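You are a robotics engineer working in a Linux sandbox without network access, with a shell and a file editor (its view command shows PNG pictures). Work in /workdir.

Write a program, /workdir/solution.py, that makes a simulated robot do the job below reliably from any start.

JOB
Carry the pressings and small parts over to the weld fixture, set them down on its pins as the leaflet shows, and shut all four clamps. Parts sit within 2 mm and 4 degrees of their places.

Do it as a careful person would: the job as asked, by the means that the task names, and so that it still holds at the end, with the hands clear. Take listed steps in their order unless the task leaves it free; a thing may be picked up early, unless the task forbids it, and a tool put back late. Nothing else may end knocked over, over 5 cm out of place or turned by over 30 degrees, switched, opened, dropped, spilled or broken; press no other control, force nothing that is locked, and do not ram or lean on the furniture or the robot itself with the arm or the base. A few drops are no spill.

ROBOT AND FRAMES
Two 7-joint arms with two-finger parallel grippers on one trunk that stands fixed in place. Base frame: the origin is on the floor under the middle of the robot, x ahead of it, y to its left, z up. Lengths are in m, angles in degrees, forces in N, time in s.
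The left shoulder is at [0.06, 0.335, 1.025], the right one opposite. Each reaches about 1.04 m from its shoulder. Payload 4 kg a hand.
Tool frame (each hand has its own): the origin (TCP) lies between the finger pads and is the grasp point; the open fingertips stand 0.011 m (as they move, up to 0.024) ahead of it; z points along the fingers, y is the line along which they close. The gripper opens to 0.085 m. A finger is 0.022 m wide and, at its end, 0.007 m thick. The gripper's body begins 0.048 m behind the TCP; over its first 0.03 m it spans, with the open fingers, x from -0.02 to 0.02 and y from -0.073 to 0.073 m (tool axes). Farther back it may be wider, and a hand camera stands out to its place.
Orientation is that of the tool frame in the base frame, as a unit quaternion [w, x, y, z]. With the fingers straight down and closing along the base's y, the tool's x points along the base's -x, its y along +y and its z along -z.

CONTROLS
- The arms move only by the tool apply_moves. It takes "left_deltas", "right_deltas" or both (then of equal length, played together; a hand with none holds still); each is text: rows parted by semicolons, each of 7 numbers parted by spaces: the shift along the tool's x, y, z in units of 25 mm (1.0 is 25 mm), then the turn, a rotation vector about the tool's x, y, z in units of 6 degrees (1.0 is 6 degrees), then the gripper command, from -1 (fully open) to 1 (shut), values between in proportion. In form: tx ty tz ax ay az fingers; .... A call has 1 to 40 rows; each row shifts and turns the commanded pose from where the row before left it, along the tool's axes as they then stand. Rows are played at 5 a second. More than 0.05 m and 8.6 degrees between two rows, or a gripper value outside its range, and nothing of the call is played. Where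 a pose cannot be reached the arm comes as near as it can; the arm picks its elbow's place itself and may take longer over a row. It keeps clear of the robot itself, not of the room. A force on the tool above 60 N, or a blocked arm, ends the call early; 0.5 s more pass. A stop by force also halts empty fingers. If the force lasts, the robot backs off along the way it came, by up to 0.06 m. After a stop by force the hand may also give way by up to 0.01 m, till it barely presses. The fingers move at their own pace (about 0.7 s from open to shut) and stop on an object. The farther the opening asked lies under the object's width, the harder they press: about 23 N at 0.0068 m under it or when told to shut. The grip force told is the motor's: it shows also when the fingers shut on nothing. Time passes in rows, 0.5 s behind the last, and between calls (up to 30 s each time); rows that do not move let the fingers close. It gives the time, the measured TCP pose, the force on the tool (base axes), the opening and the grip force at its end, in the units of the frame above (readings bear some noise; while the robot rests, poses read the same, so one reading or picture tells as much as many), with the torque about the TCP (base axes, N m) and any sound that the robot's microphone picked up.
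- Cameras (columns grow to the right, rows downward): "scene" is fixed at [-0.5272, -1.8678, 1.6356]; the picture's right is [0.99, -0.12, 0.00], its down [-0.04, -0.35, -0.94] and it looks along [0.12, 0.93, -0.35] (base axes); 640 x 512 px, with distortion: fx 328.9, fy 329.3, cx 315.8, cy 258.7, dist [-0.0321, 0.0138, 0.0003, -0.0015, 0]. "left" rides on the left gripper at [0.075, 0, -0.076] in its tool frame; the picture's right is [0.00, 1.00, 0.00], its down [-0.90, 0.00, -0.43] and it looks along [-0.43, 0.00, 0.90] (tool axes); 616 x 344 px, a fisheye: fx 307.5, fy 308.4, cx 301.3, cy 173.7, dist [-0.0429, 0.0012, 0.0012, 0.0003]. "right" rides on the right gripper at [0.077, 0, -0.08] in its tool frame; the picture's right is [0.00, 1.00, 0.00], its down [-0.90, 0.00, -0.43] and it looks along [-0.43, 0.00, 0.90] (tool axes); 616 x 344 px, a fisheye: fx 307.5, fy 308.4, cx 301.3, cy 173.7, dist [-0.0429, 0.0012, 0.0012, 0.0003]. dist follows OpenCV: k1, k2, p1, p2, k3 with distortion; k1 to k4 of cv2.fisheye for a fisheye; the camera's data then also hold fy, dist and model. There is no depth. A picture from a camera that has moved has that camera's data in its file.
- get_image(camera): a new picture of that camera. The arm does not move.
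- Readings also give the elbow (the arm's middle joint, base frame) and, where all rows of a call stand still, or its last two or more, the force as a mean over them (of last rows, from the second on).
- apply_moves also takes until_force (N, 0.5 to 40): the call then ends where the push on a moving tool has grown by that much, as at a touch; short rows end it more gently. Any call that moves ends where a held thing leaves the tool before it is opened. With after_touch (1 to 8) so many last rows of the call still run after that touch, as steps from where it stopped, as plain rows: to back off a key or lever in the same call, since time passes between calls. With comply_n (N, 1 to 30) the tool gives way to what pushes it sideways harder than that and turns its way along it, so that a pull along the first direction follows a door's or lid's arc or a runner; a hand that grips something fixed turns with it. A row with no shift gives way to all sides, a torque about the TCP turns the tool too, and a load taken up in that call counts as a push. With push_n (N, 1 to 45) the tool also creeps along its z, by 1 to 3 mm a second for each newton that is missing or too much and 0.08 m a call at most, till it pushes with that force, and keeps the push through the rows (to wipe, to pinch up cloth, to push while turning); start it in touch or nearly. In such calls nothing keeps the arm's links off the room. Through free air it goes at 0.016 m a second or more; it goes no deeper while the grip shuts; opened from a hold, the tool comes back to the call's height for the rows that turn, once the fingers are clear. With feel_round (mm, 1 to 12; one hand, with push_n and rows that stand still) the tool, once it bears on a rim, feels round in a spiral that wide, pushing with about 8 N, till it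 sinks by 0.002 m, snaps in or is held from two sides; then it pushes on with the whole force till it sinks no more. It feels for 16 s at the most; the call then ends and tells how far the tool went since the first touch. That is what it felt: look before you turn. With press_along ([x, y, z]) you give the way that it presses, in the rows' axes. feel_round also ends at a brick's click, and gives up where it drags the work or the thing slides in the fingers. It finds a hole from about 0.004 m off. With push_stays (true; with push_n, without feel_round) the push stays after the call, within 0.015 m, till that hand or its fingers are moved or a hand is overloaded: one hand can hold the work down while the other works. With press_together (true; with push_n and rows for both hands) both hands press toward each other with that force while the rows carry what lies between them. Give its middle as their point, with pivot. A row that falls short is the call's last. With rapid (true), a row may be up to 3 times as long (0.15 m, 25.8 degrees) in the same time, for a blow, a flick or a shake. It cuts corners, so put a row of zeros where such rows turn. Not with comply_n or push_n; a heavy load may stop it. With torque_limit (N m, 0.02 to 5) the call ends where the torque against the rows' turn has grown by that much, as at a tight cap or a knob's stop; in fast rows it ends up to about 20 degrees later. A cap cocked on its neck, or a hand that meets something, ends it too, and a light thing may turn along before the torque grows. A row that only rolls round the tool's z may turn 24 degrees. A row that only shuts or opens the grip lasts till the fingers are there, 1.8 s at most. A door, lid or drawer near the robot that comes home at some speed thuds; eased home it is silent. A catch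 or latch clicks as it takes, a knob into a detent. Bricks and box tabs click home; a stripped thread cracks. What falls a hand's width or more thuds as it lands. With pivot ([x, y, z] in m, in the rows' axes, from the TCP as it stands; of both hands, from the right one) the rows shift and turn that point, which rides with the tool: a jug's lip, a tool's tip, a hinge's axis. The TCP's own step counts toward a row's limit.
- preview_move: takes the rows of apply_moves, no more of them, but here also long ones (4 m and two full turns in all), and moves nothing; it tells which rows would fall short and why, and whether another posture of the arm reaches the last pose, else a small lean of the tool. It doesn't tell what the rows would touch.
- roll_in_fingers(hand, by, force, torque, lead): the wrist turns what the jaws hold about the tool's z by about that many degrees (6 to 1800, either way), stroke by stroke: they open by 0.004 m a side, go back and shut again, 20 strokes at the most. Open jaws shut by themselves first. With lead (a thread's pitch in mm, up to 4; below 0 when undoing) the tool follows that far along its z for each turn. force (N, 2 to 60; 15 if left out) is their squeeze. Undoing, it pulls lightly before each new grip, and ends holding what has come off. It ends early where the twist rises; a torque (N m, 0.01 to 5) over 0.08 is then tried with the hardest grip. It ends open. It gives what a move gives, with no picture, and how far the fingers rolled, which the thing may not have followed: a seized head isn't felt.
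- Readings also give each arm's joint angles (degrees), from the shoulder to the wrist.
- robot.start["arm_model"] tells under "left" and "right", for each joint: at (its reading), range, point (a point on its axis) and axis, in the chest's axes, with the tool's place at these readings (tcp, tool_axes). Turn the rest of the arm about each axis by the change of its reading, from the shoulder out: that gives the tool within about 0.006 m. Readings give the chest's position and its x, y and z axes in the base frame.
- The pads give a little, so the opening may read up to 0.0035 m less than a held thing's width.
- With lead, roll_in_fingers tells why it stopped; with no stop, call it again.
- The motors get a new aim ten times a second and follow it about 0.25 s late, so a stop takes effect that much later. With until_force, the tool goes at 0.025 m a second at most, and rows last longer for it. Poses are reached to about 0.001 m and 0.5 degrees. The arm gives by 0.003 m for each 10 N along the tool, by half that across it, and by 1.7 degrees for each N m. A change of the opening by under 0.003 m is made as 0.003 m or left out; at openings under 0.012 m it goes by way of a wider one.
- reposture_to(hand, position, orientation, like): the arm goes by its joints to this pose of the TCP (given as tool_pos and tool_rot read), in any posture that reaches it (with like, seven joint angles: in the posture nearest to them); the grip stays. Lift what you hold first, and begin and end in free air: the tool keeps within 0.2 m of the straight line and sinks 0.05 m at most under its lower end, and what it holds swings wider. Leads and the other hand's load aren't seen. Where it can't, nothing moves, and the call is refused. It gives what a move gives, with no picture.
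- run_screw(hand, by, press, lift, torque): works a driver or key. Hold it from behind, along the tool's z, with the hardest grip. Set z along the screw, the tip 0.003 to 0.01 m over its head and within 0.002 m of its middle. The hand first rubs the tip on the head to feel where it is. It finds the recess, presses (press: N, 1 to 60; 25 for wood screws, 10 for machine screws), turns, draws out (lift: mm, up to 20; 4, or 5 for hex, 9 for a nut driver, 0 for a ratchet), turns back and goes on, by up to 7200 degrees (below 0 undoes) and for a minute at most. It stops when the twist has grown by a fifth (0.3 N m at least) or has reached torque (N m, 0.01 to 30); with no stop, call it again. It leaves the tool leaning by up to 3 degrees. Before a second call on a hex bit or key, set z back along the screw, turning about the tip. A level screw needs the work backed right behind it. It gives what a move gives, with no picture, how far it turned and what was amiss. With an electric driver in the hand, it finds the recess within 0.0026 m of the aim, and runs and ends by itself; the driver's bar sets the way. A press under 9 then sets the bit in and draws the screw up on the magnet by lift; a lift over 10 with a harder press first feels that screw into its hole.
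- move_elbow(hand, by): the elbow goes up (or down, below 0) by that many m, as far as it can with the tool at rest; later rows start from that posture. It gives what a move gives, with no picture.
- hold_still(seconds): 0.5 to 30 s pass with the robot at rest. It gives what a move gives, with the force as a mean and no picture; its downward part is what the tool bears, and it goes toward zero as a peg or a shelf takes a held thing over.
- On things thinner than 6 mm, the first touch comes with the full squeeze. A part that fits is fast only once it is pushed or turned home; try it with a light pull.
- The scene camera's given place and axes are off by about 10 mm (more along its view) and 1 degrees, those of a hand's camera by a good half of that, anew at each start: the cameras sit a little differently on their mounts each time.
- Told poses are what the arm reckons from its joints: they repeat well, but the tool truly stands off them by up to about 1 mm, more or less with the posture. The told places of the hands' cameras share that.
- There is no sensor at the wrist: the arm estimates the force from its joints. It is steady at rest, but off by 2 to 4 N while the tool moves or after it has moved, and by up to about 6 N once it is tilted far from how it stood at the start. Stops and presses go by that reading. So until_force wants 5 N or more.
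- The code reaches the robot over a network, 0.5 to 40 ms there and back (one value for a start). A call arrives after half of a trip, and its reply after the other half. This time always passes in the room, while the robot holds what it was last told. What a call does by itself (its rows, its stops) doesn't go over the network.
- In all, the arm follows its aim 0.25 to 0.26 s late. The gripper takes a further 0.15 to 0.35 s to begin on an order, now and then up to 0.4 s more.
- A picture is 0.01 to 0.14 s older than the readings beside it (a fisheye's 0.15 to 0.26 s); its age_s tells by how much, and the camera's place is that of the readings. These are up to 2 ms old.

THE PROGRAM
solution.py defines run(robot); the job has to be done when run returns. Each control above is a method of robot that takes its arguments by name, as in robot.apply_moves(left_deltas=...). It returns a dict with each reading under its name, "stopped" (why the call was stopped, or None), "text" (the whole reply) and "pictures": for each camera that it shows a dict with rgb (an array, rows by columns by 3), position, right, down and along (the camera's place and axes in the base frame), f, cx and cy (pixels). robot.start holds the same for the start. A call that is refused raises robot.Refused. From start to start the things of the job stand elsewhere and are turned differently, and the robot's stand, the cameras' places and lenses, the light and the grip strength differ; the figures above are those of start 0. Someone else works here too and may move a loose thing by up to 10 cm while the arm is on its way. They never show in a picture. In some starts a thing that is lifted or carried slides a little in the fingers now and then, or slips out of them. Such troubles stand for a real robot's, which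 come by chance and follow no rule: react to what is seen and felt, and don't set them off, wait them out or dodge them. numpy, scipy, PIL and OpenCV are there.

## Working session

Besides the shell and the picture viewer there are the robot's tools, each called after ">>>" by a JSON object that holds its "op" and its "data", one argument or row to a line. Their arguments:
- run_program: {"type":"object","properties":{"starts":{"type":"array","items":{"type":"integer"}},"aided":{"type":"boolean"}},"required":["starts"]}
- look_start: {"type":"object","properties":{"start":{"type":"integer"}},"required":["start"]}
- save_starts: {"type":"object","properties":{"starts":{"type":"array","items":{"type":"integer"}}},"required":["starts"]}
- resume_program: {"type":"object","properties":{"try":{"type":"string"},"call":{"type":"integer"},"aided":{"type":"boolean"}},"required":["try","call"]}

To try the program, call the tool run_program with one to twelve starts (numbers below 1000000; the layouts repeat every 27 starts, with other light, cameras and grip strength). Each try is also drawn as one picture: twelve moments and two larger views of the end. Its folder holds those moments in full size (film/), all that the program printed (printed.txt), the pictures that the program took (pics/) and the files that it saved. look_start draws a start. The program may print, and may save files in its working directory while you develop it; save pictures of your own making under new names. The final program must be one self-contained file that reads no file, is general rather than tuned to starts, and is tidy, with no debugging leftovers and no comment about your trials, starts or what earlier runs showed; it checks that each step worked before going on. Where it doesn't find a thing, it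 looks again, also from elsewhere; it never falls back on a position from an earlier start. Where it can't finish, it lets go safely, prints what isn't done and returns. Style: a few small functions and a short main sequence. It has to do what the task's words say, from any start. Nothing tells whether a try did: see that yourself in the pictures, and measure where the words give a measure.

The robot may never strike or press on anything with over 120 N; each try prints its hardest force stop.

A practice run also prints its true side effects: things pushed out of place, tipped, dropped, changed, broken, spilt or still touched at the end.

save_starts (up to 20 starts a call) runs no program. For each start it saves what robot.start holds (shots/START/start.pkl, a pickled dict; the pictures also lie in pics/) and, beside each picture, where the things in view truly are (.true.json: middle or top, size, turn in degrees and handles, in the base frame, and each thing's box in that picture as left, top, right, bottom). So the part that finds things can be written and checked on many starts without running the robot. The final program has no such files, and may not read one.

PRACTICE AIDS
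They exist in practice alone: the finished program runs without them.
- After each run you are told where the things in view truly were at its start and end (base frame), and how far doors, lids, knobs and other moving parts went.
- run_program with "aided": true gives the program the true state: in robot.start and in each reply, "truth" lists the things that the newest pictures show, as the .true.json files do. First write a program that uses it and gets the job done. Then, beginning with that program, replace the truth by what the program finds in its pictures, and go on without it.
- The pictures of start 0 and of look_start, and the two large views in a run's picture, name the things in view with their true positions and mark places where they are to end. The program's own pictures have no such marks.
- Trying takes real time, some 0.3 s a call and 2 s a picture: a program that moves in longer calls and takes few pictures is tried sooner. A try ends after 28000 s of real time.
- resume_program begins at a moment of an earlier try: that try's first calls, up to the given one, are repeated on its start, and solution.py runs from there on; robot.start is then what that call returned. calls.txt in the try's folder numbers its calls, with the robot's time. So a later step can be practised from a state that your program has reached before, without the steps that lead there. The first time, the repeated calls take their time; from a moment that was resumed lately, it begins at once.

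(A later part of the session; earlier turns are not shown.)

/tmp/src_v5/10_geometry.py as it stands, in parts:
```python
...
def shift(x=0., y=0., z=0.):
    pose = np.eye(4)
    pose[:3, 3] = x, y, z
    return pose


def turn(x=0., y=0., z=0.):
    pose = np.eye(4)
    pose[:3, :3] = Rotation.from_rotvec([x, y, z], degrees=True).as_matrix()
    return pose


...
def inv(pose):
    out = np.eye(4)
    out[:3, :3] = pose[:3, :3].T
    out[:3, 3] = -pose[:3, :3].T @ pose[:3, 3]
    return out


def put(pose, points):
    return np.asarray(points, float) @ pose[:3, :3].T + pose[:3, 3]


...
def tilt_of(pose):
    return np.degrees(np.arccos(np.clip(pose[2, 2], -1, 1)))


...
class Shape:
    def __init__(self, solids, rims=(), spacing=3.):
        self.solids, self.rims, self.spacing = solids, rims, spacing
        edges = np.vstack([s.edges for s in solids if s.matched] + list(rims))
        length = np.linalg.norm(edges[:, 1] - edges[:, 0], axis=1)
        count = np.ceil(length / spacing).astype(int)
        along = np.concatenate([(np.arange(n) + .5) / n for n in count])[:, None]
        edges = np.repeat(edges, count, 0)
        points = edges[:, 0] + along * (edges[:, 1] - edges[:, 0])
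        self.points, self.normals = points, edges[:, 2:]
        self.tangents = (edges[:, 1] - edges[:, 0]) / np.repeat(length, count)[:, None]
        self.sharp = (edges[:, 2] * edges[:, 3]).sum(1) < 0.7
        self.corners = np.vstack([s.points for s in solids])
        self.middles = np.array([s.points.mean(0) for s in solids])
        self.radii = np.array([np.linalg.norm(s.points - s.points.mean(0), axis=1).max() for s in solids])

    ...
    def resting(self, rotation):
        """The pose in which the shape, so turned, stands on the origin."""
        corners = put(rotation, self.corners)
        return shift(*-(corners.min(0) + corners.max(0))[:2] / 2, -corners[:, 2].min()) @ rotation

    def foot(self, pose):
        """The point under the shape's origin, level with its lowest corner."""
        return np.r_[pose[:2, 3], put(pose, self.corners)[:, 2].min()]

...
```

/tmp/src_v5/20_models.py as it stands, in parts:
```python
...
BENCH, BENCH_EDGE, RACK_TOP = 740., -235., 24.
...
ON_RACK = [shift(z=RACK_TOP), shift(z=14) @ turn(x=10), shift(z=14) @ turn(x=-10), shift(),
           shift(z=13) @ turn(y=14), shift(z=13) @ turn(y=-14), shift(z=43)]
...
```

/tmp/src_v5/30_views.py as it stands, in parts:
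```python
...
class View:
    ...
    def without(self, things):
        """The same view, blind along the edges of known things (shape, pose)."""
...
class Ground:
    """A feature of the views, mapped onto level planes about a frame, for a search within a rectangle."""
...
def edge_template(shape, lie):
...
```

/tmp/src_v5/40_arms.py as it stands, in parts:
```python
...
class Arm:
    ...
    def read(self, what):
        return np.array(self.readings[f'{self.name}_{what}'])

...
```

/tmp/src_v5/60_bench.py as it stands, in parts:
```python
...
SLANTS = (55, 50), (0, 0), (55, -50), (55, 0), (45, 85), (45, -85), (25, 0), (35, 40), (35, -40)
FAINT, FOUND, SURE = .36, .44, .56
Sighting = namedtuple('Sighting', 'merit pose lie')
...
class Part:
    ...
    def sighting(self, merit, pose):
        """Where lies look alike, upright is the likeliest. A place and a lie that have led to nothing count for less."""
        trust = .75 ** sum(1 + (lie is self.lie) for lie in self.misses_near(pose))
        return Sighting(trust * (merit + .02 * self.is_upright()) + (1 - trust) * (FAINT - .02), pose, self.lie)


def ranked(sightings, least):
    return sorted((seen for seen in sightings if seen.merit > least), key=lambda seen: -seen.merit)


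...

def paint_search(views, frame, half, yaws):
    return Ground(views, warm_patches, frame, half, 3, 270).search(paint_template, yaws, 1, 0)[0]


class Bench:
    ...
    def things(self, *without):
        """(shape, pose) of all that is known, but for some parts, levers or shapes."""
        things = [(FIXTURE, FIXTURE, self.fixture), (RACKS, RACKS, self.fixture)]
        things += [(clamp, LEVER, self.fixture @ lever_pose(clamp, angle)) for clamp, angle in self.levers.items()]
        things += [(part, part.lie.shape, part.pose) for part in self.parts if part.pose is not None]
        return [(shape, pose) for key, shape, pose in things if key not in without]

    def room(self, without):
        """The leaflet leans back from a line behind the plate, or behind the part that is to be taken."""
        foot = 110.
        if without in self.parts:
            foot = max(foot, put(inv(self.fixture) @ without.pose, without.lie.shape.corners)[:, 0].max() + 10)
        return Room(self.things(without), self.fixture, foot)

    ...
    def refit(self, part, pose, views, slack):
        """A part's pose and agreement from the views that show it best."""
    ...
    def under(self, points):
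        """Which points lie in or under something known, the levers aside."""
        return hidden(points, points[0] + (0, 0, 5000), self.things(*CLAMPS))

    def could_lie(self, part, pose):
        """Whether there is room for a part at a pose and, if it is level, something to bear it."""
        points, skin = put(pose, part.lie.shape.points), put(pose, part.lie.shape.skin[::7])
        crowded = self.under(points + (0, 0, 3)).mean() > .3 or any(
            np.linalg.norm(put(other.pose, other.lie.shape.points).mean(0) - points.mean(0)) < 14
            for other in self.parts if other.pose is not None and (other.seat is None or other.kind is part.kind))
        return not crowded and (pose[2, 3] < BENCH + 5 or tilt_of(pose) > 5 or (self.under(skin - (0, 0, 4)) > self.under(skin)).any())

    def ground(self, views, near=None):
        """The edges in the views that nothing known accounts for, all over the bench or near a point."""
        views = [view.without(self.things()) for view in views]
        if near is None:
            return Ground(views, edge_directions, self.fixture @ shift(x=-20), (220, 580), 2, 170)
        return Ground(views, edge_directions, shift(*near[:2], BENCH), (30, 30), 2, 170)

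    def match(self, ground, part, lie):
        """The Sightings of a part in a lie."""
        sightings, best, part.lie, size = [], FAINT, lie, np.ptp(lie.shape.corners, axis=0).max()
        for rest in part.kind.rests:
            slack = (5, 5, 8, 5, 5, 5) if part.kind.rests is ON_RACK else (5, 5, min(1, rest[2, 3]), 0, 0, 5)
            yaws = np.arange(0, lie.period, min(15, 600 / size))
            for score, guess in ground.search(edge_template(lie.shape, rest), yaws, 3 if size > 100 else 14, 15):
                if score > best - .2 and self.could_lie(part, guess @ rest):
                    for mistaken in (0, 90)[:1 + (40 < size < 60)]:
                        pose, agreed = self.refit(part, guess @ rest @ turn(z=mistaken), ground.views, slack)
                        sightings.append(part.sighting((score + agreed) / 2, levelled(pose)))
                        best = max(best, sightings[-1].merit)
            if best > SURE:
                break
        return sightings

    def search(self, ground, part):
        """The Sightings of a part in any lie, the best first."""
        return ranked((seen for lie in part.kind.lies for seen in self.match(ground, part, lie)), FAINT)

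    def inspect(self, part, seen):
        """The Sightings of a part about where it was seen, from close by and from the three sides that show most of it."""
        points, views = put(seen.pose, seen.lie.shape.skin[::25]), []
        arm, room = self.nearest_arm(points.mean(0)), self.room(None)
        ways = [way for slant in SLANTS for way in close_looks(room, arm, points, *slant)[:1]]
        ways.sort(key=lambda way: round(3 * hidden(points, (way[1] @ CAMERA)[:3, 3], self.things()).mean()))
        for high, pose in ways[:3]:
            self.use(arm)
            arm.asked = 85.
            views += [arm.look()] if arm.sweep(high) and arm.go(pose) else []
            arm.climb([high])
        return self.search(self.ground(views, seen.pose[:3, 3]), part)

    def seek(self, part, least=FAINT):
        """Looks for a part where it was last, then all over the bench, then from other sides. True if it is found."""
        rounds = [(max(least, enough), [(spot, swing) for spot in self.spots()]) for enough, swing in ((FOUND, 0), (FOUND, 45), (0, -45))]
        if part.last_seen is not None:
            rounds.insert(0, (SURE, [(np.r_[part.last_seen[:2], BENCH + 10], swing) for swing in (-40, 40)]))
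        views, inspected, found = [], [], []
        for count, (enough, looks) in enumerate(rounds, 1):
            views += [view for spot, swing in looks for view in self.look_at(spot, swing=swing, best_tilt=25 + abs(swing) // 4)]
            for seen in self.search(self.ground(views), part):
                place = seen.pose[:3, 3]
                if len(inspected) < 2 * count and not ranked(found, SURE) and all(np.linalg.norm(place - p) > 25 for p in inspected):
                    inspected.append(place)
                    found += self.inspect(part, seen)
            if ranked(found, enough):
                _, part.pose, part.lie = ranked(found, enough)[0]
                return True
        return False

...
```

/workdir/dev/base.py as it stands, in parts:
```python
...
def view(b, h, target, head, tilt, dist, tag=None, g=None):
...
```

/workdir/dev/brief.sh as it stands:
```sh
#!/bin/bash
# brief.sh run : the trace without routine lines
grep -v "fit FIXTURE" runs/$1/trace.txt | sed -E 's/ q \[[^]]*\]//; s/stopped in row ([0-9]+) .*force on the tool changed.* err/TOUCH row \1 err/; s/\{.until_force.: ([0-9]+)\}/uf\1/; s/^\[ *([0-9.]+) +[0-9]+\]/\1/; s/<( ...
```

```bash
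cd /workdir; cat src/50_plans.py; cat dev/t28.py; cat dev/cases2.py; cat dev/t24.py dev/t25.py
```

```text
# ---------------------------------------------------------------- planning

TRAVEL = BENCH + 170
NONE = np.inf, None
Plan = namedtuple('Plan', 'arm hold start approach lift goal lower retreat')


def best_of(trial, options):
    """The cheapest of the options (cost, *arguments), as (cost, result); trial gives their further cost and result."""
    best = NONE
    for cost, *arguments in sorted(options, key=lambda option: option[0]):
        if cost > best[0] - .5:
            break
        more, result = trial(*arguments)
        best = (cost + more, result) if cost + more < best[0] else best
    return best


class Room:
    """What stands in a hand's way: things as (shape, pose), the bench, and the leaflet, which leans back from its foot."""

    def __init__(self, things, fixture, foot):
        self.tree = cKDTree(np.vstack([put(pose, shape.skin) for shape, pose in things]), balanced_tree=False)
        self.local, self.slope = inv(fixture), inv(fixture @ shift(x=foot) @ turn(y=-54))

    def brink(self, point):
        """A cost for a load near the bench's edge."""
        return max(0, BENCH_EDGE + 70 - put(self.local, point)[0]) / 6

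    def gap(self, balls, poses):
        centres = np.array([put(pose, balls[:, :3]) for pose in poses])
        gaps = np.minimum(centres[..., 2] - BENCH, put(self.slope, centres)[..., 2])
        for group in (balls[:, 3] < 12, balls[:, 3] >= 12):
            near = self.tree.query(centres[:, group], distance_upper_bound=balls[group, 3].max(initial=0) + 7)[0]
            gaps[:, group] = np.minimum(gaps[:, group], near)
        return (gaps - balls[:, 3]).min()

    def risk(self, balls, poses):
        gap = self.gap(balls, poses)
        return max(0, 6 - gap) ** 2 / 3 if gap > -1 else np.inf

    def brush(self, points, poses):
        """A cost for a load's points that come nearer to something than they were at first."""
        gaps = self.tree.query(np.array([put(pose, points) for pose in poses]), distance_upper_bound=6)[0].min(1)
        return max(0, min(gaps[0], 5) - gaps.min()) ** 2 * 1.5

    def is_free(self, shape, pose):
        return np.isinf(self.tree.query(put(pose, shape.points), distance_upper_bound=28)[0]).all()


def close_looks(room, arm, points, tilt, swing):
    """The ways (pose overhead, pose under it) by which a hand can come to look at some points, the nearest first."""
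    distances = 150 + np.ptp(points, axis=0).max() + np.arange(0, 200, 20)
    poses = [arm.facing(points.mean(0), distance, tilt, swing) for distance in distances]
    ways = [(shift(z=max(0, OVERHEAD - pose[2, 3])) @ pose, pose) for pose in poses]
    return [way for way in ways if all(arm.reaches(pose, 15) and abs(arm.twist(pose)) < 100 for pose in way)
            and room.gap(hand_balls(85) + (0, 0, 0, 10), path_through(way, 10)) > 0]


def rolled(arm, tool, pivot, limit, margin=8.):
    """The tool's pose, rolled about a point as little as the arm's reach needs, or None."""
    axis = np.cross(tool[:3, 1], (0, 0, 1))
    for angle in sorted(np.arange(-int(limit), int(limit) + 1), key=abs):
        pose = shift(*pivot) @ turn(*axis * angle) @ shift(*-pivot) @ tool
        if arm.reaches(pose, margin):
            return pose
    return None


def rise(arm, tool, pivot, offset, roll):
    """The way from a tool pose by an offset, up to a pause (over the pins, if on them) and on to the travel height."""
    height, high = pivot[2] + offset[2], pivot[2] > BENCH + 35
    pause = max(height + 15, BENCH + PIN_TIP + 11) if high else height + 45
    moves = [shift(*offset) @ shift(z=z - height) for z in (height, pause, TRAVEL)]
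    limits = roll, 1.3 * (roll if high else 10), 25
    way = [rolled(arm, move @ tool, put(move, pivot), limit) for move, limit in zip(moves, limits)]
    return None if any(pose is None for pose in way) else [tool] + way


def way_out(room, arm, tool, pivot, opening, offsets, roll, load=None):
    """The best way up from a tool pose for a hand, and for a load given as points in the tool frame."""
    def trial(offset):
        way = rise(arm, tool, pivot, offset, roll)
        if way is None:
            return NONE
        path = path_through(way, 8)
        risk = room.risk(hand_balls(opening), path)
        if load is not None and risk < np.inf:
            risk += room.brush(load, [tool] + path_through(way, 4))
        return risk, way
    risk = room.risk(hand_balls(opening), [tool])
    more, way = best_of(trial, offsets) if risk < np.inf else NONE
    return max(risk, more), way


def finger_offsets(tool):
    """(cost, offset) of the ways by which open fingers leave a part: up, back along the fingers, or low and back."""
    back = np.cross(tool[:3, 1], (0, 0, 1))
    return [(0, np.zeros(3)), (1, -55 * tool[:3, 2]), (3, 45 * back + (0, 0, 12))]


def load_offsets(tool):
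    """A load may also be drawn aside first, out from under something."""
    return finger_offsets(tool) + [(3 + far / 30, put(turn(z=a), (far, 0, 8))) for far in (25, 50, 90) for a in range(0, 360, 45)]


def alike(pose, period):
    return [pose @ turn(z=angle) for angle in range(0, 360, period)]


def stations(arm, places, hold, roll, drops):
    """(cost, part pose, tool pose) for each of the places (cost, part pose) that an arm reaches with a hold."""
    for cost, pose in places:
        level = pose @ hold.pose
        if arm.strain(level) < np.inf and level[2, 2] < -.3:
            for drop in drops:
                tool = rolled(arm, shift(z=drop) @ level, pose[:3, 3] + (0, 0, drop), roll)
                if tool is not None:
                    yield cost + arm.strain(tool) + np.linalg.norm(between(tool, level)[3:]) + drop / 2, pose, tool


def prospects(arms, part, holds, goals, places):
    """For each place, about what it would cost to bring a part from there to one of the goals."""
    def least(arm, hold, poses):
        return min((station[0] for station in stations(arm, poses, hold, part.kind.roll, [0])), default=np.inf)

    endings = sorted(((hold.cost + least(arm, hold, goals), arm, hold) for arm in arms for hold in holds), key=lambda e: e[0])
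    return [best_of(lambda arm, hold: (least(arm, hold, [(0, pose) for pose in alike(place, part.lie.period)]), None), endings)[0]
            for place in places]


def plan_move(room, arms, part, holds, goals):
    """The best way to bring a part to one of the goals (cost, pose) in one of the holds, as (cost, Plan)."""
    shape, roll = part.lie.shape, part.kind.roll

    def trial(arm, hold):
        def pick(pose, tool):
            cost, approach = way_out(room, arm, tool, pose[:3, 3], hold.wide, finger_offsets(tool), roll)
            if approach is None:
                return NONE
            load = put(inv(tool) @ pose, shape.points[::2])
            more, lift = way_out(room, arm, tool, pose[:3, 3], hold.width, load_offsets(tool), roll, load)
            return max(cost, more), (pose, approach, lift)

        def place(pose, tool):
            cost, lower = way_out(room, arm, tool, shape.foot(pose), hold.width, finger_offsets(tool)[:1], roll)
            if lower is None:
                return NONE
            more, retreat = way_out(room, arm, tool, shape.foot(pose), hold.wide, finger_offsets(tool), roll)
            return max(cost, more), (pose, lower, retreat)

        cost, picked = best_of(pick, stations(arm, [(0, pose) for pose in alike(part.pose, part.lie.period)], hold, roll, [0]))
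        more, placed = best_of(place, stations(arm, goals, hold, roll, (0, 3, 6, 9))) if picked else NONE
        return (cost + more, Plan(arm, hold, *picked, *placed)) if placed else NONE

    return best_of(trial, [(hold.cost + arm.parked + part.doubt(arm, hold), arm, hold) for arm in arms for hold in holds])


def straightened(arm, arc):
    """An arc on which the TCP swings out as little as the arm's reach allows."""
    places = np.array([pose[:3, 3] for pose in arc])
    bulges = places - np.linspace(places[0], places[-1], len(arc))
    ways = ([shift(*-share * bulge) @ pose for bulge, pose in zip(bulges, arc)] for share in (1, .75, .5, .25))
    return next((way for way in ways if all(arm.reaches(pose, 8) for pose in way[1:-1])), arc)


def skim(room, part, plan):
    """The way from over a part to over its goal, as low as the room allows, so that the part can't fall far."""
    load = put(inv(plan.lift[0]) @ plan.start, part.lie.shape.points[::4])
    balls = np.vstack([hand_balls(plan.hold.width), np.c_[load, np.linalg.norm(load, axis=1) / 5]]) + (0, 0, 0, 10)

    def leeway(pose):
        lower = ((depth, shift(z=-depth - 8) @ pose) for depth in range(0, 121, 8))
        return next((depth for depth, low in lower if room.gap(balls, [low]) < 0 or not plan.arm.reaches(low, 8)), 128)

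    high = straightened(plan.arm, [plan.lift[3], *plan.arm.arc(plan.lift[3], plan.lower[3])])
    return [shift(z=-depth) @ pose for depth, pose in zip(minimum_filter1d([leeway(pose) for pose in high], 3), high)]


def plan_drag(room, arms, part):
    """The best (arm, approach, step) to put shut fingertips on a part and drag it a step toward the open."""
    points = put(part.pose, part.lie.shape.skin[::5])
    middle = points.mean(0)
    top = shift(*middle[:2], points[np.argsort(np.linalg.norm(points - middle, axis=1))[:len(points) // 2], 2].max())
    body = np.insert(points[points[:, 2] > points[:, 2].min() + 7], 3, 2, axis=1)
    steps = [put(turn(z=a), (35, 0, 0)) for a in range(0, 360, 30)]
    steps = [(room.risk(body, [shift(*step * s) for s in (.4, .7, 1)]) + room.brink(middle + step)
              + 30 - np.linalg.norm(put(room.local, middle + step)) / 10, step) for step in steps]

    def trial(arm, tool):
        cost, approach = way_out(room, arm, tool, top[:3, 3], 0, finger_offsets(tool), 0)
        more, step = NONE if approach is None else best_of(
            lambda step: (room.risk(hand_balls(0), [shift(*step * s) @ tool for s in (.25, .5, .75, 1)]), step), steps)
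        return cost + more, (arm, approach, step)

    tools = [(tilt / 10, top @ turn(z=bearing) @ on_tips(tilt, 0)) for tilt in (10, 25, 40, 55) for bearing in range(0, 360, 30)]
    return best_of(trial, [(cost + arm.strain(tool), arm, tool) for arm in arms for cost, tool in tools if arm.reaches(tool, 45)])[1]


def plan_clamp(room, arms, hinge, angles):
    """The best (arm, approach, swing, retreat) to take a lever by its handle's sides and swing it between two angles."""
    def trial(arm, facing, tilts):
        swing = [shift(*put(hinge @ turn(y=-a), (0, 0, 68)))
                 @ lean(heading(hinge[:3, 0]) + 90 - 90 * facing, facing * np.interp(a, (-1, LEVER_OPEN), tilts))
                 @ shift(z=12 - fingertip(17)) for a in np.linspace(*angles, 13)]
        strain = max(arm.strain(pose) if arm.reaches(pose, 8) else np.inf for pose in swing)
        if strain == np.inf:
            return NONE
        (cost, approach), (more, retreat) = (
            way_out(room, arm, pose, put(pose, (0, 0, 25)) - (0, 0, 10), 36, finger_offsets(pose), 0) for pose in (swing[0], swing[-1]))
        return strain + max(cost, more, room.risk(hand_balls(17), swing)), (arm, approach, swing, retreat)

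    return best_of(trial, [((60 - low + high) / 10 + arm.parked, arm, facing, (high, low)) for arm in arms
                           for facing in SIDES for low in range(-10, 61, 10) for high in range(max(low - 60, -50), low + 1, 10)
                           if min(facing * low, facing * high) >= -10])[1]
"""level and leaning matches in the labelled inspections"""
exec(open('/workdir/dev/t21.py').read().split("if __name__")[0])
cases=pickle.load(open('/tmp/cases2.pkl','rb'))
def leaning(self, ground, part, lie, tilts=(18,36), count=5):
    part.lie, size = lie, np.ptp(lie.shape.corners, axis=0).max()
    rests = [lie.shape.resting(turn(*put(turn(z=a), (tilt, 0, 0)))) for tilt in tilts for a in range(0, 360, 45)]
    yaws = np.arange(0, lie.period, min(15, 600 / size))
    guesses = [(score, guess @ rest) for rest in rests for score, guess in ground.search(edge_template(lie.shape, rest), yaws, 1, 0)]
    out=[]
    for score, guess in sorted(guesses, key=lambda g: -g[0])[:count]:
        pose, agreed = self.refit(part, guess, ground.views, (5, 5, 5, 8, 8, 8)); pose, agreed = self.refit(part, pose, ground.views, (5, 5, 5, 8, 8, 8))
        out.append(part.sighting((score + agreed) / 2, pose))
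    return out
def desc(part,s,c):
    if not s: return '-'
    s=s[0]; k=[l is s.lie for l in part.kind.lies].index(True); P=put(s.pose,s.lie.shape.corners); e=np.linalg.norm((P.max(0)+P.min(0))/2-np.array(c['x']['centre'])*1000) if c['x'] else -1
    return 'L%d %.2f t%2.0f e%2.0f z%3.0f'%(k,s.merit,tilt_of(s.pose),e,P[:,2].min()-BENCH)
if sys.argv[0].endswith('t28.py'):
  for c in cases:
    t=(c['x'].get('tilt') or 0) if c['x'] else -1
    if not eval(sys.argv[1],dict(r=c['run'],t=t,n=c['name'],k=c['ns'][0])): continue
    V=load_views(c['run']); b=bench_at(V[c['ns'][0]]); part=next(p for p in b.parts if p.kind.name==c['name'] and p.pose is None); g=b.ground([V[n] for n in c['ns']],c['P'])
    t0=time.time(); lev=ranked([s for lie in part.kind.lies for s in b.match(g,part,lie)],0); t1=time.time()
    lea=ranked([s for lie in part.kind.lies for s in leaning(b,g,part,lie)],0)
    print(c['run'],c['ns'][0],'%-12s'%c['name'],'t%3d'%t,'| level',desc(part,lev,c),'| lean',desc(part,lea,c),'| %.0f %.0f s'%(t1-t0,time.time()-t1),flush=True)
"""labelled close inspections -> /tmp/cases2.pkl"""
exec(open('/workdir/dev/lib.py').read())
import re
_K = {'black cross member': 'cross member', 'black floor pressing': 'floor pressing', 'coppered weld nut': 'weld nut', 'gold crush tube': 'crush tube', 'silver reinforcement channel': 'channel', 'silver seat bracket': 'seat bracket'}
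out=[]
for run in sorted(r for r in os.listdir('/workdir/runs') if r[:3] in sys.argv[1:]):
    shots=unpickle(f'/workdir/runs/{run}/shots.pkl'); name={}; cur=None
    for l in open(f'/workdir/runs/{run}/trace.txt'):
        if 'SEEK' in l: cur=l.split('SEEK')[1].strip()
        if 'look #' in l: name[int(re.search(r'#(\d+)',l)[1])]=cur
    n=0
    while n<len(shots)-2:
        tri=shots[n:n+3]
        if not all('inspect' in s['tag'] for s in tri): n+=1; continue
        st=tri[0]['state']; A=np.zeros((3,3)); B=np.zeros(3)
        for s in tri: d=np.array(s['along']); M=np.eye(3)-np.outer(d,d); A+=M; B+=M@np.array(s['position'])*1000
        P=np.linalg.solve(A+1e-6*np.eye(3),B); things={}
        if max(np.linalg.norm(np.cross(P-np.array(s['position'])*1000,s['along'])) for s in tri)>8: n+=1; continue
        for s in tri:
            t=s['truth'] or []; t=t['things'] if isinstance(t,dict) else t
            for x in t:
                if _K.get(x['name'])==name[n]: things[tuple(np.round(x['centre'],2))]=x
        near=sorted((x for x in things.values() if not any(p is not None and k==name[n] and np.linalg.norm(p[:2,3]-np.array(x['centre'][:2])*1000)<8 for k,p,s in st['parts'])),key=lambda x:np.linalg.norm(np.array(x['centre'][:2])*1000-P[:2]))
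        d=np.linalg.norm(np.array(near[0]['centre'][:2])*1000-P[:2]) if near else 999
        if d<30 or d>60: out.append(dict(run=run,ns=(n,n+1,n+2),name=name[n],x=near[0] if d<30 else None,P=P))
        n+=3
pickle.dump(out,open('/tmp/cases2.pkl','wb'))
from collections import Counter
print(len(out),sorted(Counter((c['name'],-1 if c['x'] is None else 5*round((c['x'].get('tilt') or 0)/5)) for c in out).items()))
"""score and agreement of every candidate in the labelled close inspections -> /tmp/t24_K.pkl"""
exec(open('/workdir/dev/t21.py').read().split("if __name__")[0])
cases=pickle.load(open('/tmp/cases2.pkl','rb')); half=int(sys.argv[1]); out=[]; run=None
LOG=[]; _s=Ground.search; _r=Bench.refit; SC={}
def search(self,*a):
    r=_s(self,*a)
    for sc,g in r: SC[tuple(g[:2,3].round(2))]=sc
    return r
def refit(self,part,pose,views,slack):
    p,a=_r(self,part,pose,views,slack); LOG.append(([l is part.lie for l in part.kind.lies].index(True),SC.get(tuple(pose[:2,3].round(2))),a,p)); return p,a
Ground.search=search; Bench.refit=refit
runs=sorted({c['run'] for c in cases})[half::2]
for c in cases:
    if c['run'] not in runs: continue
    if c['run']!=run: run=c['run']; V=load_views(run)
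    b=bench_at(V[c['ns'][0]]); part=next(p for p in b.parts if p.kind.name==c['name'] and p.pose is None); LOG.clear(); t0=time.time()
    b.search(b.ground([V[n] for n in c['ns']],c['P']),part); out.append(dict(c,log=list(LOG),t=time.time()-t0))
    pickle.dump(out,open(f'/tmp/t24_{half}.pkl','wb'))
exec(open('/workdir/dev/t21.py').read().split("if __name__")[0])
O=sum((pickle.load(open(f'/tmp/t24_{h}.pkl','rb')) for h in (0,1)),[]); print(len(O),'%.1f s each'%np.mean([c['t'] for c in O]))
from collections import defaultdict
for w in eval(sys.argv[1]):
    T=defaultdict(list); wrong=[]
    for c in O:
        m=defaultdict(float)
        for k,s,a,p in c['log']:
            if a==a and s is not None: m[k]=max(m[k],(1-w)*s+w*a)
        if c['x'] is None: T[c['name'],'ghost'].append(max(m.values(),default=0)); continue
        t=c['x'].get('tilt') or 0; L=true_lie(c)
        if 120<t<170 or 8<t<80: T[c['name'],'lean'].append(max(m.values(),default=0)); continue
        T[c['name'],str(L)].append(m[L]); o=max([v for k,v in m.items() if k!=L],default=0); T[c['name'],str(L)+' margin'].append(m[L]-o)
        if m[L]-o<.03: wrong.append((c['run'],c['ns'][0],L,round(m[L],2),round(o,2)))
    print('w',w)
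    for k in sorted(T): print('  %-14s %-9s n%2d '%(*k,len(T[k])),np.percentile(T[k],[0,10,50,90,100]).round(2))
    print(wrong)
```

```bash
cd /workdir; ls runs | tail -20; cat dev/exp_lean.py; cat dev/story.py; cat dev/t21.py | head -40
```

```text
022_start5
022_start6
022_start8
023_start1
023_start10
023_start13
023_start4
023_start7
023_start9
mock0
mock1
mock10
mock16
mock17
mock18
mock19
mock2
mock22
mock3
mock5


# ---- experiment: leave small parts leaning on the plate's edge and inspect them
def run(robot):
    bench = Bench(robot); bench.explore(); rng = np.random.default_rng(int(abs(bench.parts[0].pose[1, 3]) * 1000))
    by = lambda n: [p for p in bench.parts if p.kind.name == n and p.pose is not None]
    spots = [((-101, 25), 180), ((-101, -30), 180), ((-101, 165), 180), ((-101, -165), 180), ((-55, 189), 90), ((-55, -189), -90), ((50, 189), 90), ((50, -189), -90)]
    for part in by('seat bracket') + by('weld nut') + by('channel'):
        _NOW[0] = name = part.kind.name; room = bench.room(part); goals = []
        for (x, y), out in spots:
            for _ in range(10):
                d = rng.uniform(*{'weld nut': (1, 5), 'seat bracket': (1, 12), 'channel': (4, 60)}[name])
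                pose = bench.fixture @ shift(x, y, 19) @ turn(z=out) @ shift(x=d) @ turn(z=rng.uniform(0, 360))
                if room.tree.query(put(pose, part.lie.shape.skin))[0].min() > 2 and put(inv(bench.fixture) @ pose, part.lie.shape.corners)[:, 0].min() > -225: goals.append((rng.uniform(0, 8), pose))
        cost, plan = plan_move(room, bench.arms, part, part.lie.holds, goals)
        if plan is None: continue
        carry(bench, part, plan, False); place = part.pose[:3, 3]; part.lose()
        if not bench.look_at(place, swing=-40): continue
        t = robot.get_image(camera=bench.nearest_arm(place).name).get('truth') or []; t = t['things'] if isinstance(t, dict) else t
        t = [x for x in t if _K.get(x['name']) == name]
        if not t: continue
        x = min(t, key=lambda x: np.linalg.norm(np.array(x['centre']) * 1000 - place)); _say('SEEK', name); _say('LEANS', x); bench.look_at(place, swing=40)
        pose = shift(*np.array(x['centre'][:2]) * 1000 + rng.normal(0, 2, 2), BENCH) @ turn(z=(x.get('yaw') or 0) + 90)
        bench.inspect(part, Sighting(.5, pose, part.kind.lies[0])); part.lie, part.pose = part.kind.lies[0], shift(z=4) @ pose
    bench.use(None)
"""one line for each try at a part"""
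import sys,re,subprocess
def story(run):
    txt=subprocess.run(['/workdir/dev/brief.sh',run],capture_output=True,text=True).stdout.split('\n'); out=[]; true=''; cur=''; name=''
    for l in txt:
        if 'TRUE' in l:
            t=[x for x in l.split('TRUE')[1].split(';') if x.strip() and float(re.search(r'(\S+)\]',x)[1])<45]
            true=';'.join(re.sub(r'\.\d','',x).replace(' yaw ',' y').replace(' tilt ',' t').strip() for x in t) or true
        if 'look #' in l: n=re.search(r'#(\d+)',l)[1]
        if ' PLAN ' in l:
            m=re.search(r'PLAN (\S+) \[(\S+) (\S+) .*?yaw (\S+) .*cost (\S+)(?: (\w)\w+ w (\S+) tilt (\S+) .*to \[(\S+) (\S+) (\S+)\])?',l)
            s='%s %.0f,%.0f y%.0f c%s'%(m[1],float(m[2]),float(m[3]),float(m[4]),m[5])+(' %s w%s t%s>%.0f,%.0f'%(m[6],m[7],m[8],float(m[9]),float(m[10])) if m[6] else '')
            cur+=('\n%s '%l.split()[0] if not cur.endswith('|') else '')+s+'|'
        elif 'grip<pick_up' in l or 'grip<take' in l: cur+=' W'+re.search(r' w (\S+)',l)[1]
        elif 'FAIL' in l: cur+=' FAIL:'+l.split()[2].split('<')[0]+':'+('touch' if 'TOUCH' in l else 'left' if 'left the tool' in l else 'reach' if 'REACH' in l else 'other')
        elif 'DRAGPLAN' in l: cur+=' FAIL:'+l.split(None,1)[1]
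        elif ' CLAMP ' in l and '-> 95' in l: cur+=' FAIL:'+l.split(None,1)[1]
        elif 'DROP' in l: cur+=' DROP '+l.split()[-1]
        elif 'SOUGHT' in l:
            m=re.search(r'True (\S+) \[(\S+) (\S+) .*yaw (\S+)',l); cur+=' => #%s '%n+('%s %.0f,%.0f y%.0f'%(m[1],float(m[2]),float(m[3]),float(m[4])) if m else 'NOT FOUND')+' (%s) TRUE %s'%(' '.join(ms[-4:]),true); true=''
        elif 'SEEK' in l: ms=[]; true=''
        elif 'match search<inspect' in l: ms.append(re.sub(r'[A-Z]','',l.split()[3])+':'+l.split()[4][1:])
        elif '>>>' in l: cur+=' '+l[:60]
    lines=[x for x in cur.split('\n') if '=>' in x or 'FAIL' in x or '>>>' in x or 'ALL' in sys.argv]
    print('==',run); print('\n'.join(lines))
for r in sys.argv[1:]:
    if r!='ALL': story(r)
"""merits of all lies for sets of views of the tumbled parts"""
exec(open('/workdir/dev/lib.py').read())
SETS={'old':[('old',-45),('old',0),('old',45)],'new3':[(55,50),(0,0),(55,-50)],'new2':[(55,50),(55,-50)],'new4':[(55,50),(25,0),(0,0),(55,-50)]}
def true_lie(c):
    t=c['x'].get('tilt') or 0
    return {'weld nut':{0:0,180:1,108:2},'seat bracket':{0:0,180:1,90:2,100:3},'crush tube':{0:0,180:0,90:1}}[c['name']].get(min((0,180,108,90,100) ,key=lambda a:abs(a-t)+99*(a not in {'weld nut':(0,180,108),'seat bracket':(0,180,90,100),'crush tube':(0,180,90)}[c['name']])))
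def each_case(runs):
    for run in runs:
        if not os.path.exists(f'/workdir/runs/{run}/cases.pkl'): continue
        V=load_views(run)
        for k,c in enumerate(pickle.load(open(f'/workdir/runs/{run}/cases.pkl','rb'))):
            b=bench_at(V[c['ns']['old',0][0]]); part=next(p for p in b.parts if p.kind.name==c['name'] and p.pose is None)
            yield run,k,c,V,b,part
if __name__=='__main__' and sys.argv[0].endswith('t21.py'):
  for run,k,c,V,b,part in each_case(sys.argv[2:]):
    line='%s %d %-12s t%3d L%d '%(run[-7:],k,c['name'],c['x'].get('tilt') or 0,true_lie(c))
    for name in sys.argv[1].split(','):
        t0=time.time(); g=b.ground([V[c['ns'][key][0]] for key in SETS[name] if key in c['ns']],c['P']); ms=[]; es=[]
        for lie in part.kind.lies:
            r=ranked(b.match(g,part,lie),0); ms.append(r[0].merit if r else 0)
            es.append(np.linalg.norm(put(r[0].pose,lie.shape.corners).mean(0)[:2]-np.array(c['x']['centre'][:2])*1000) if r else 99)
        line+='| %s %s%s e%.0f '%(name,' '.join('%2.0f'%(100*m) for m in ms),' ' if np.argmax(ms)==true_lie(c) else '*',es[np.argmax(ms)])
    print(line,flush=True)
```

```bash
cd /workdir; ls -la /tmp/cases2.pkl; timeout 560 python3 dev/t28.py "8<t<80 or 120<t<170" 2>&1 | tail -30
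```

```text
-rw-r--r-- 1 agent agent 41799 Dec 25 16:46 /tmp/cases2.pkl
022_start12 197 seat bracket t159 | level L1 0.40 t 0 e 2 z 10 | lean L1 0.59 t19 e 3 z  1 | 11 6 s
022_start12 232 seat bracket t159 | level L1 0.39 t 0 e 2 z 10 | lean L1 0.59 t19 e 3 z  1 | 12 6 s
023_start1 21 seat bracket t 19 | level L0 0.41 t 0 e 8 z  0 | lean L0 0.61 t17 e 4 z -1 | 6 5 s
023_start1 49 channel      t 25 | level L0 0.38 t 0 e25 z 17 | lean L0 0.51 t24 e 5 z -3 | 6 10 s
023_start10 21 seat bracket t 19 | level L0 0.46 t 0 e 4 z  7 | lean L0 0.72 t20 e 4 z -2 | 11 6 s
023_start10 42 weld nut     t 63 | level L2 0.38 t 0 e 6 z  0 | lean L2 0.56 t33 e22 z -6 | 3 1 s
023_start10 49 channel      t 34 | level L0 0.27 t 0 e58 z  0 | lean L0 0.40 t34 e 3 z -3 | 4 9 s
023_start4 28 seat bracket t 19 | level L0 0.59 t 0 e 8 z  0 | lean L0 0.74 t18 e 4 z -2 | 11 5 s
023_start4 49 channel      t 24 | level L0 0.35 t 0 e39 z  0 | lean L0 0.58 t24 e 3 z -3 | 3 8 s
023_start7 21 seat bracket t127 | level L3 0.21 t 0 e 5 z  0 | lean L2 0.46 t38 e 1 z -0 | 5 4 s
023_start7 28 seat bracket t 19 | level L0 0.43 t 0 e 9 z  0 | lean L0 0.76 t18 e 1 z  1 | 6 4 s
023_start9 21 seat bracket t 19 | level L0 0.50 t 0 e 9 z  0 | lean L0 0.68 t16 e 4 z -2 | 7 4 s
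```

```bash
cd /workdir; python3 - <<'EOF'
import re
p='src/60_bench.py'; s=open(p).read()
s=s.replace("FAINT, FOUND, SURE = .36, .44, .56","FAINT, LIKELY, FOUND, SURE = .32, .40, .44, .56")
s=s.replace('''    def could_lie(self, part, pose):
        """Whether there is room for a part at a pose and, if it is level, something to bear it."""
        points, skin = put(pose, part.lie.shape.points), put(pose, part.lie.shape.skin[::7])
        crowded = self.under(points + (0, 0, 3)).mean() > .3 or any(
''','''    def could_lie(self, part, pose):
        """Whether there is room for a part at a pose, clear of the leaflet, and something to bear it if it is level."""
        points, skin = put(pose, part.lie.shape.points), put(pose, part.lie.shape.skin[::7])
        x, y, _ = put(inv(self.fixture), points.mean(0))
        crowded = x > 175 and abs(y) < 200 or self.under(points + (0, 0, 3)).mean() > .3 or any(
''')
s=s.replace('''    def ground(self, views, near=None):
        """The edges in the views that nothing known accounts for, all over the bench or near a point."""
        views = [view.without(self.things()) for view in views]
        if near is None:
            return Ground(views, edge_directions, self.fixture @ shift(x=-20), (220, 580), 2, 170)
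        return Ground(views, edge_directions, shift(*near[:2], BENCH), (30, 30), 2, 170)
''','''    def ground(self, views, near=None):
        """The edges in the views that nothing known accounts for, all over the bench or near a Sighting."""
        views = [view.without(self.things()) for view in views]
        if near is None:
            return Ground(views, edge_directions, self.fixture @ shift(x=-20), (220, 580), 2, 170)
        return Ground(views, edge_directions, shift(*near.pose[:2, 3], BENCH), [max(30, near.lie.shape.size // 3)] * 2, 2, 170)
''')
s=s.replace('''        sightings, best, part.lie, size = [], FAINT, lie, np.ptp(lie.shape.corners, axis=0).max()
        for rest in part.kind.rests:
            slack = (5, 5, 8, 5, 5, 5) if part.kind.rests is ON_RACK else (5, 5, min(1, rest[2, 3]), 0, 0, 5)
            yaws = np.arange(0, lie.period, min(15, 600 / size))
            for score, guess in ground.search(edge_template(lie.shape, rest), yaws, 3 if size > 100 else 14, 15):
                if score > best - .2 and self.could_lie(part, guess @ rest):
                    for mistaken in (0, 90)[:1 + (40 < size < 60)]:
                        pose, agreed = self.refit(part, guess @ rest @ turn(z=mistaken), ground.views, slack)
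''','''        sightings, best, part.lie = [], FAINT, lie
        for rest in part.kind.rests:
            slack = (5, 5, 8, 5, 5, 5) if part.kind.rests is ON_RACK else (5, 5, min(1, rest[2, 3]), 0, 0, 5)
            for score, guess in guesses(ground, lie, rest, 3 if lie.shape.size > 100 else 14):
                if score > best - .2 and self.could_lie(part, guess):
                    for mistaken in (0, 90)[:1 + (40 < lie.shape.size < 60)]:
                        pose, agreed = self.refit(part, guess @ turn(z=mistaken), ground.views, slack)
''')
s=s.replace('''    def search(self, ground, part):
''','''    def match_leaning(self, ground, part, lie):
        """The Sightings of a part in a lie with one edge on the bench and the other propped up on something."""
        sightings, part.lie, room = [], lie, self.room(None)
        rests = [lie.shape.resting(turn(*put(turn(z=a), (tilt, 0, 0)))) for tilt in (18, 36) for a in range(0, 360, 45)]
        for score, pose in sorted((guesses(ground, lie, rest, 1)[0] for rest in rests), key=lambda guess: -guess[0])[:5]:
            for _ in range(2):
                pose, agreed = self.refit(part, pose, ground.views, (5, 5, 5, 8, 8, 8))
            propped = abs(lie.shape.foot(pose)[2] - BENCH) < 5 and room.tree.query(put(pose, lie.shape.skin))[0].min() < 3
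            if propped and tilt_of(pose) > 8 and self.could_lie(part, pose):
                sightings.append(part.sighting((score + agreed) / 2 - .05, pose))
        return sightings

    def search(self, ground, part):
''')
s=s.replace('''        return self.search(self.ground(views, seen.pose[:3, 3]), part)
''','''        ground = self.ground(views, seen)
        found = self.search(ground, part)
        return found + [seen for lie in part.kind.lies if not ranked(found, SURE) for seen in self.match_leaning(ground, part, lie)]
''')
s=s.replace("((FOUND, 0), (FOUND, 45), (0, -45))","((LIKELY, 0), (LIKELY, 45), (0, -45))")
s=s.replace('''def paint_search(''','''def guesses(ground, lie, rest, count):
    """The best (score, pose) of a part that rests in some way, turned about the upright."""
    yaws = np.arange(0, lie.period, min(15, 600 / lie.shape.size))
    return [(score, pose @ rest) for score, pose in ground.search(edge_template(lie.shape, rest), yaws, count, 15)]


def paint_search(''')
open(p,'w').write(s)
p='src/10_geometry.py'; s=open(p).read()
s=s.replace('''        self.middles = np.array(''','''        self.size = np.ptp(self.corners, axis=0).max()
        self.middles = np.array(''')
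open(p,'w').write(s)
EOF
grep -n "ground(" dev/dbg.py dev/mock.py dev/lib.py; sed -n 1,200p dev/dbg.py
```

```text
# ---- development tracing (not part of the final program)
import pickle as _pickle, time as _time, sys as _sys
np.set_printoptions(precision=2, suppress=True, linewidth=200, legacy='1.25')
_T0 = _time.time(); _SHOTS = []; _CLOCK = [0]; _B = []; _LOG = open('trace.txt', 'w')
def _say(*a): print('[%5.1f %4d]' % (_CLOCK[0], _time.time() - _T0), *a, file=_LOG, flush=True)
def _who(n=2):
    f = _sys._getframe(n); out = []
    while f and len(out) < 2:
        if not f.f_code.co_name.startswith(('_', '<')) and f.f_code.co_name not in ('go', 'feel', 'play', 'ranked'): out.append(f.f_code.co_name)
        f = f.f_back
    return '<'.join(out)
def _loc(p):
    if not _B or _B[0].fixture is None: return p[:3, 3].round(1)
    q = inv(_B[0].fixture) @ p; return '%s yaw %.1f tilt %.1f' % (q[:3, 3].round(1), heading(q[:3, 0]), tilt_of(q))
_init = Bench.__init__
def _binit(self, robot): _init(self, robot); _B[:] = [self]
Bench.__init__ = _binit
_NOW = [None]; _K = {'black cross member': 'cross member', 'black floor pressing': 'floor pressing', 'coppered weld nut': 'weld nut', 'gold crush tube': 'crush tube', 'silver reinforcement channel': 'channel', 'silver seat bracket': 'seat bracket'}
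def _true(t):
    if not t or _NOW[0] is None: return ''
    t = t['things'] if isinstance(t, dict) else t
    return 'TRUE ' + '; '.join('%s yaw %s tilt %s' % (put(inv(_B[0].fixture), np.array(x['centre']) * 1000).round(1), x.get('yaw'), x.get('tilt')) for x in t if _K.get(x['name']) == _NOW[0])
def _look(self):
    self.readings.update(self.robot.hold_still(seconds=.5))
    self.aim = self.tool; _r = self.robot.get_image(camera=self.name)
    pic = dict(_r['pictures'][self.name]); pic['truth'] = _r.get('truth'); v = View(pic, self.mount, self.tool, self.opening)
    pic['cam'] = self.name; pic['tag'] = _who(); pic['mount'] = self.mount.copy()
    pic['read'] = {k: x for k, x in self.readings.items() if k not in ('pictures', 'text', 'truth', 'arm_model')}
    if _B: pic['state'] = dict(fixture=_B[0].fixture, levers=dict(_B[0].levers), parts=[(p.kind.name, p.pose, p.seat) for p in _B[0].parts], lies=[[l is p.lie for l in p.kind.lies].index(True) for p in _B[0].parts])
    pic['rgb'] = cv2.imencode('.png', pic['rgb'])[1]
    v.number = len(_SHOTS); _SHOTS.append(0)
    with open('shots.pkl', 'ab') as f: _pickle.dump(pic, f)
    _say('look #%d' % v.number, self.name, pic['tag'], _true(pic['truth'])); return v
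Arm.look = _look
_play = Arm.play
def _dplay(self, poses, **o):
    ok = _play(self, poses, **o); _CLOCK[0] = self.readings['clock']
    _say('  move', _who(), len(poses), o or '', '' if ok else 'FAIL %s' % (str(self.readings['stopped'])[:90] if self.readings['stopped'] else 'REACH'), 'err', between(poses[-1], self.tool).round(1), 'F', self.read('contact_force'), 'w %.1f' % self.opening, 'at', put(inv(_B[0].fixture), self.tool[:3, 3]).round() if _B[0].fixture is not None else '', 'q', self.read('joint angles').round().astype(int),
         'SOUND ' + str(self.readings.get('sound')) if self.readings.get('sound') else '')
    return ok
Arm.play = _dplay
_rep = Arm.reposture
def _drep(self, pose):
    ok = _rep(self, pose); _CLOCK[0] = self.readings['clock']; _say('  reposture', self.name, _who(), ok, self.read('joint angles').round().astype(int)); return ok
Arm.reposture = _drep
_fit = fit; _FITS = open('fits.pkl', 'wb')
_NAMES = {id(globals()[n]): n for n in ('OPEN_PADS', 'FIXTURE', 'LEVER', 'FLOOR', 'CHANNEL', 'TUBE', 'CROSS', 'BRACKET', 'NUT')}
for _k in KINDS:
    for _n, _l in enumerate(_k.lies[1:]): _NAMES[id(_l.shape)] = _NAMES[id(_k.lies[0].shape)] + str(_n + 1); globals()[_NAMES[id(_l.shape)]] = _l.shape
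def fit(shape, pose, views, *a, **k):
    out, q = _fit(shape, pose, views, *a, **k); who = _who()
    if 'match' not in who:
        _say('    fit', _NAMES[id(shape)], who, 'q %.2f' % q, 'moved', between(pose, out).round(1), _loc(out), views[0].mount if 'mount_slack' in k else '')
        _pickle.dump((_NAMES[id(shape)], who, [v.number for v in views], pose, out, q), _FITS); _FITS.flush()
    return out, q
_match = Bench.match
def _dmatch(self, ground, part, lie):
    out = _match(self, ground, part, lie); _NOW[0] = part.kind.name if 'explore' not in _who() else None
    seen = (ranked(out, FAINT) or [None])[0]
    if seen or 'explore' in _who():
        _say('  match', _who(), _NAMES[id(lie.shape)], *(('%.2f' % seen.merit, _loc(seen.pose)) if seen else ('0.00', None)))
        if seen: _pickle.dump((_NAMES[id(lie.shape)], 'match', [ground.views[-1].number], seen.pose, seen.pose, seen.merit), _FITS); _FITS.flush()
    return out
Bench.match = _dmatch
_seek = Bench.seek
def _dseek(self, part, *a):
    _NOW[0] = part.kind.name; _say('SEEK', part.kind.name); ok = _seek(self, part, *a)
    _say('SOUGHT', part.kind.name, ok, *((_NAMES[id(part.lie.shape)], _loc(part.pose)) if ok else ())); return ok
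Bench.seek = _dseek
_lever = Bench.see_lever
def _dlever(self, clamp, view):
    ok = _lever(self, clamp, view); _say('  lever', clamp, ok, '%.1f' % self.levers[clamp]); return ok
Bench.see_lever = _dlever
_hand = see_in_hand
def see_in_hand(part, plan, view):
    held = _hand(part, plan, view); _say('  in hand', _loc(view.tool @ held), 'slid', between(inv(plan.lift[0]) @ plan.start, held).round(1))
    _pickle.dump((_NAMES[id(part.lie.shape)], 'held', [view.number], view.tool @ inv(plan.lift[0]) @ plan.start, view.tool @ held, 2), _FITS); _FITS.flush(); return held
_plan = plan_move
def plan_move(room, arms, part, holds, goals):
    c, p = _plan(room, arms, part, holds, goals); _NOW[0] = part.kind.name
    _say('PLAN', _NAMES[id(part.lie.shape)], _loc(part.pose), 'cost %.1f' % c, *(() if p is None else (p.arm.name, 'w', p.hold.width, 'tilt %.0f' % (180 - tilt_of(p.hold.pose)), 'twist %.0f %.0f' % (p.arm.twist(p.lift[0]), p.arm.twist(p.lower[0])),
         'to', _loc(p.lower[0] @ inv(p.hold.pose)), 'out', (p.approach[1] - p.approach[0])[:3, 3].round(), (p.lift[1] - p.lift[0])[:3, 3].round())))
    return c, p
_pdrag = plan_drag
def plan_drag(room, arms, part):
    p = _pdrag(room, arms, part); _say('DRAGPLAN', _NAMES[id(part.lie.shape)], _loc(part.pose), *(() if p is None else (p[0].name, _loc(p[1][0]), p[2].round())))
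    return p
_skim = skim
def skim(room, part, plan):
    way = _skim(room, part, plan); held = inv(plan.lift[0]) @ plan.start
    _say('  skim', ' '.join('%.0f,%.0f:%.0f' % tuple(part.lie.shape.foot(inv(_B[0].fixture) @ p @ held)) for p in way)); return way
_setc = set_clamp
def set_clamp(bench, clamp, angle):
    _say('CLAMP', clamp, bench.levers[clamp], '->', angle); return _setc(bench, clamp, angle)
_print = print
def print(*a, **k):
    if 'file' not in k: _print('>>>', *a, file=_LOG, flush=True)
    _print(*a, **k)
```

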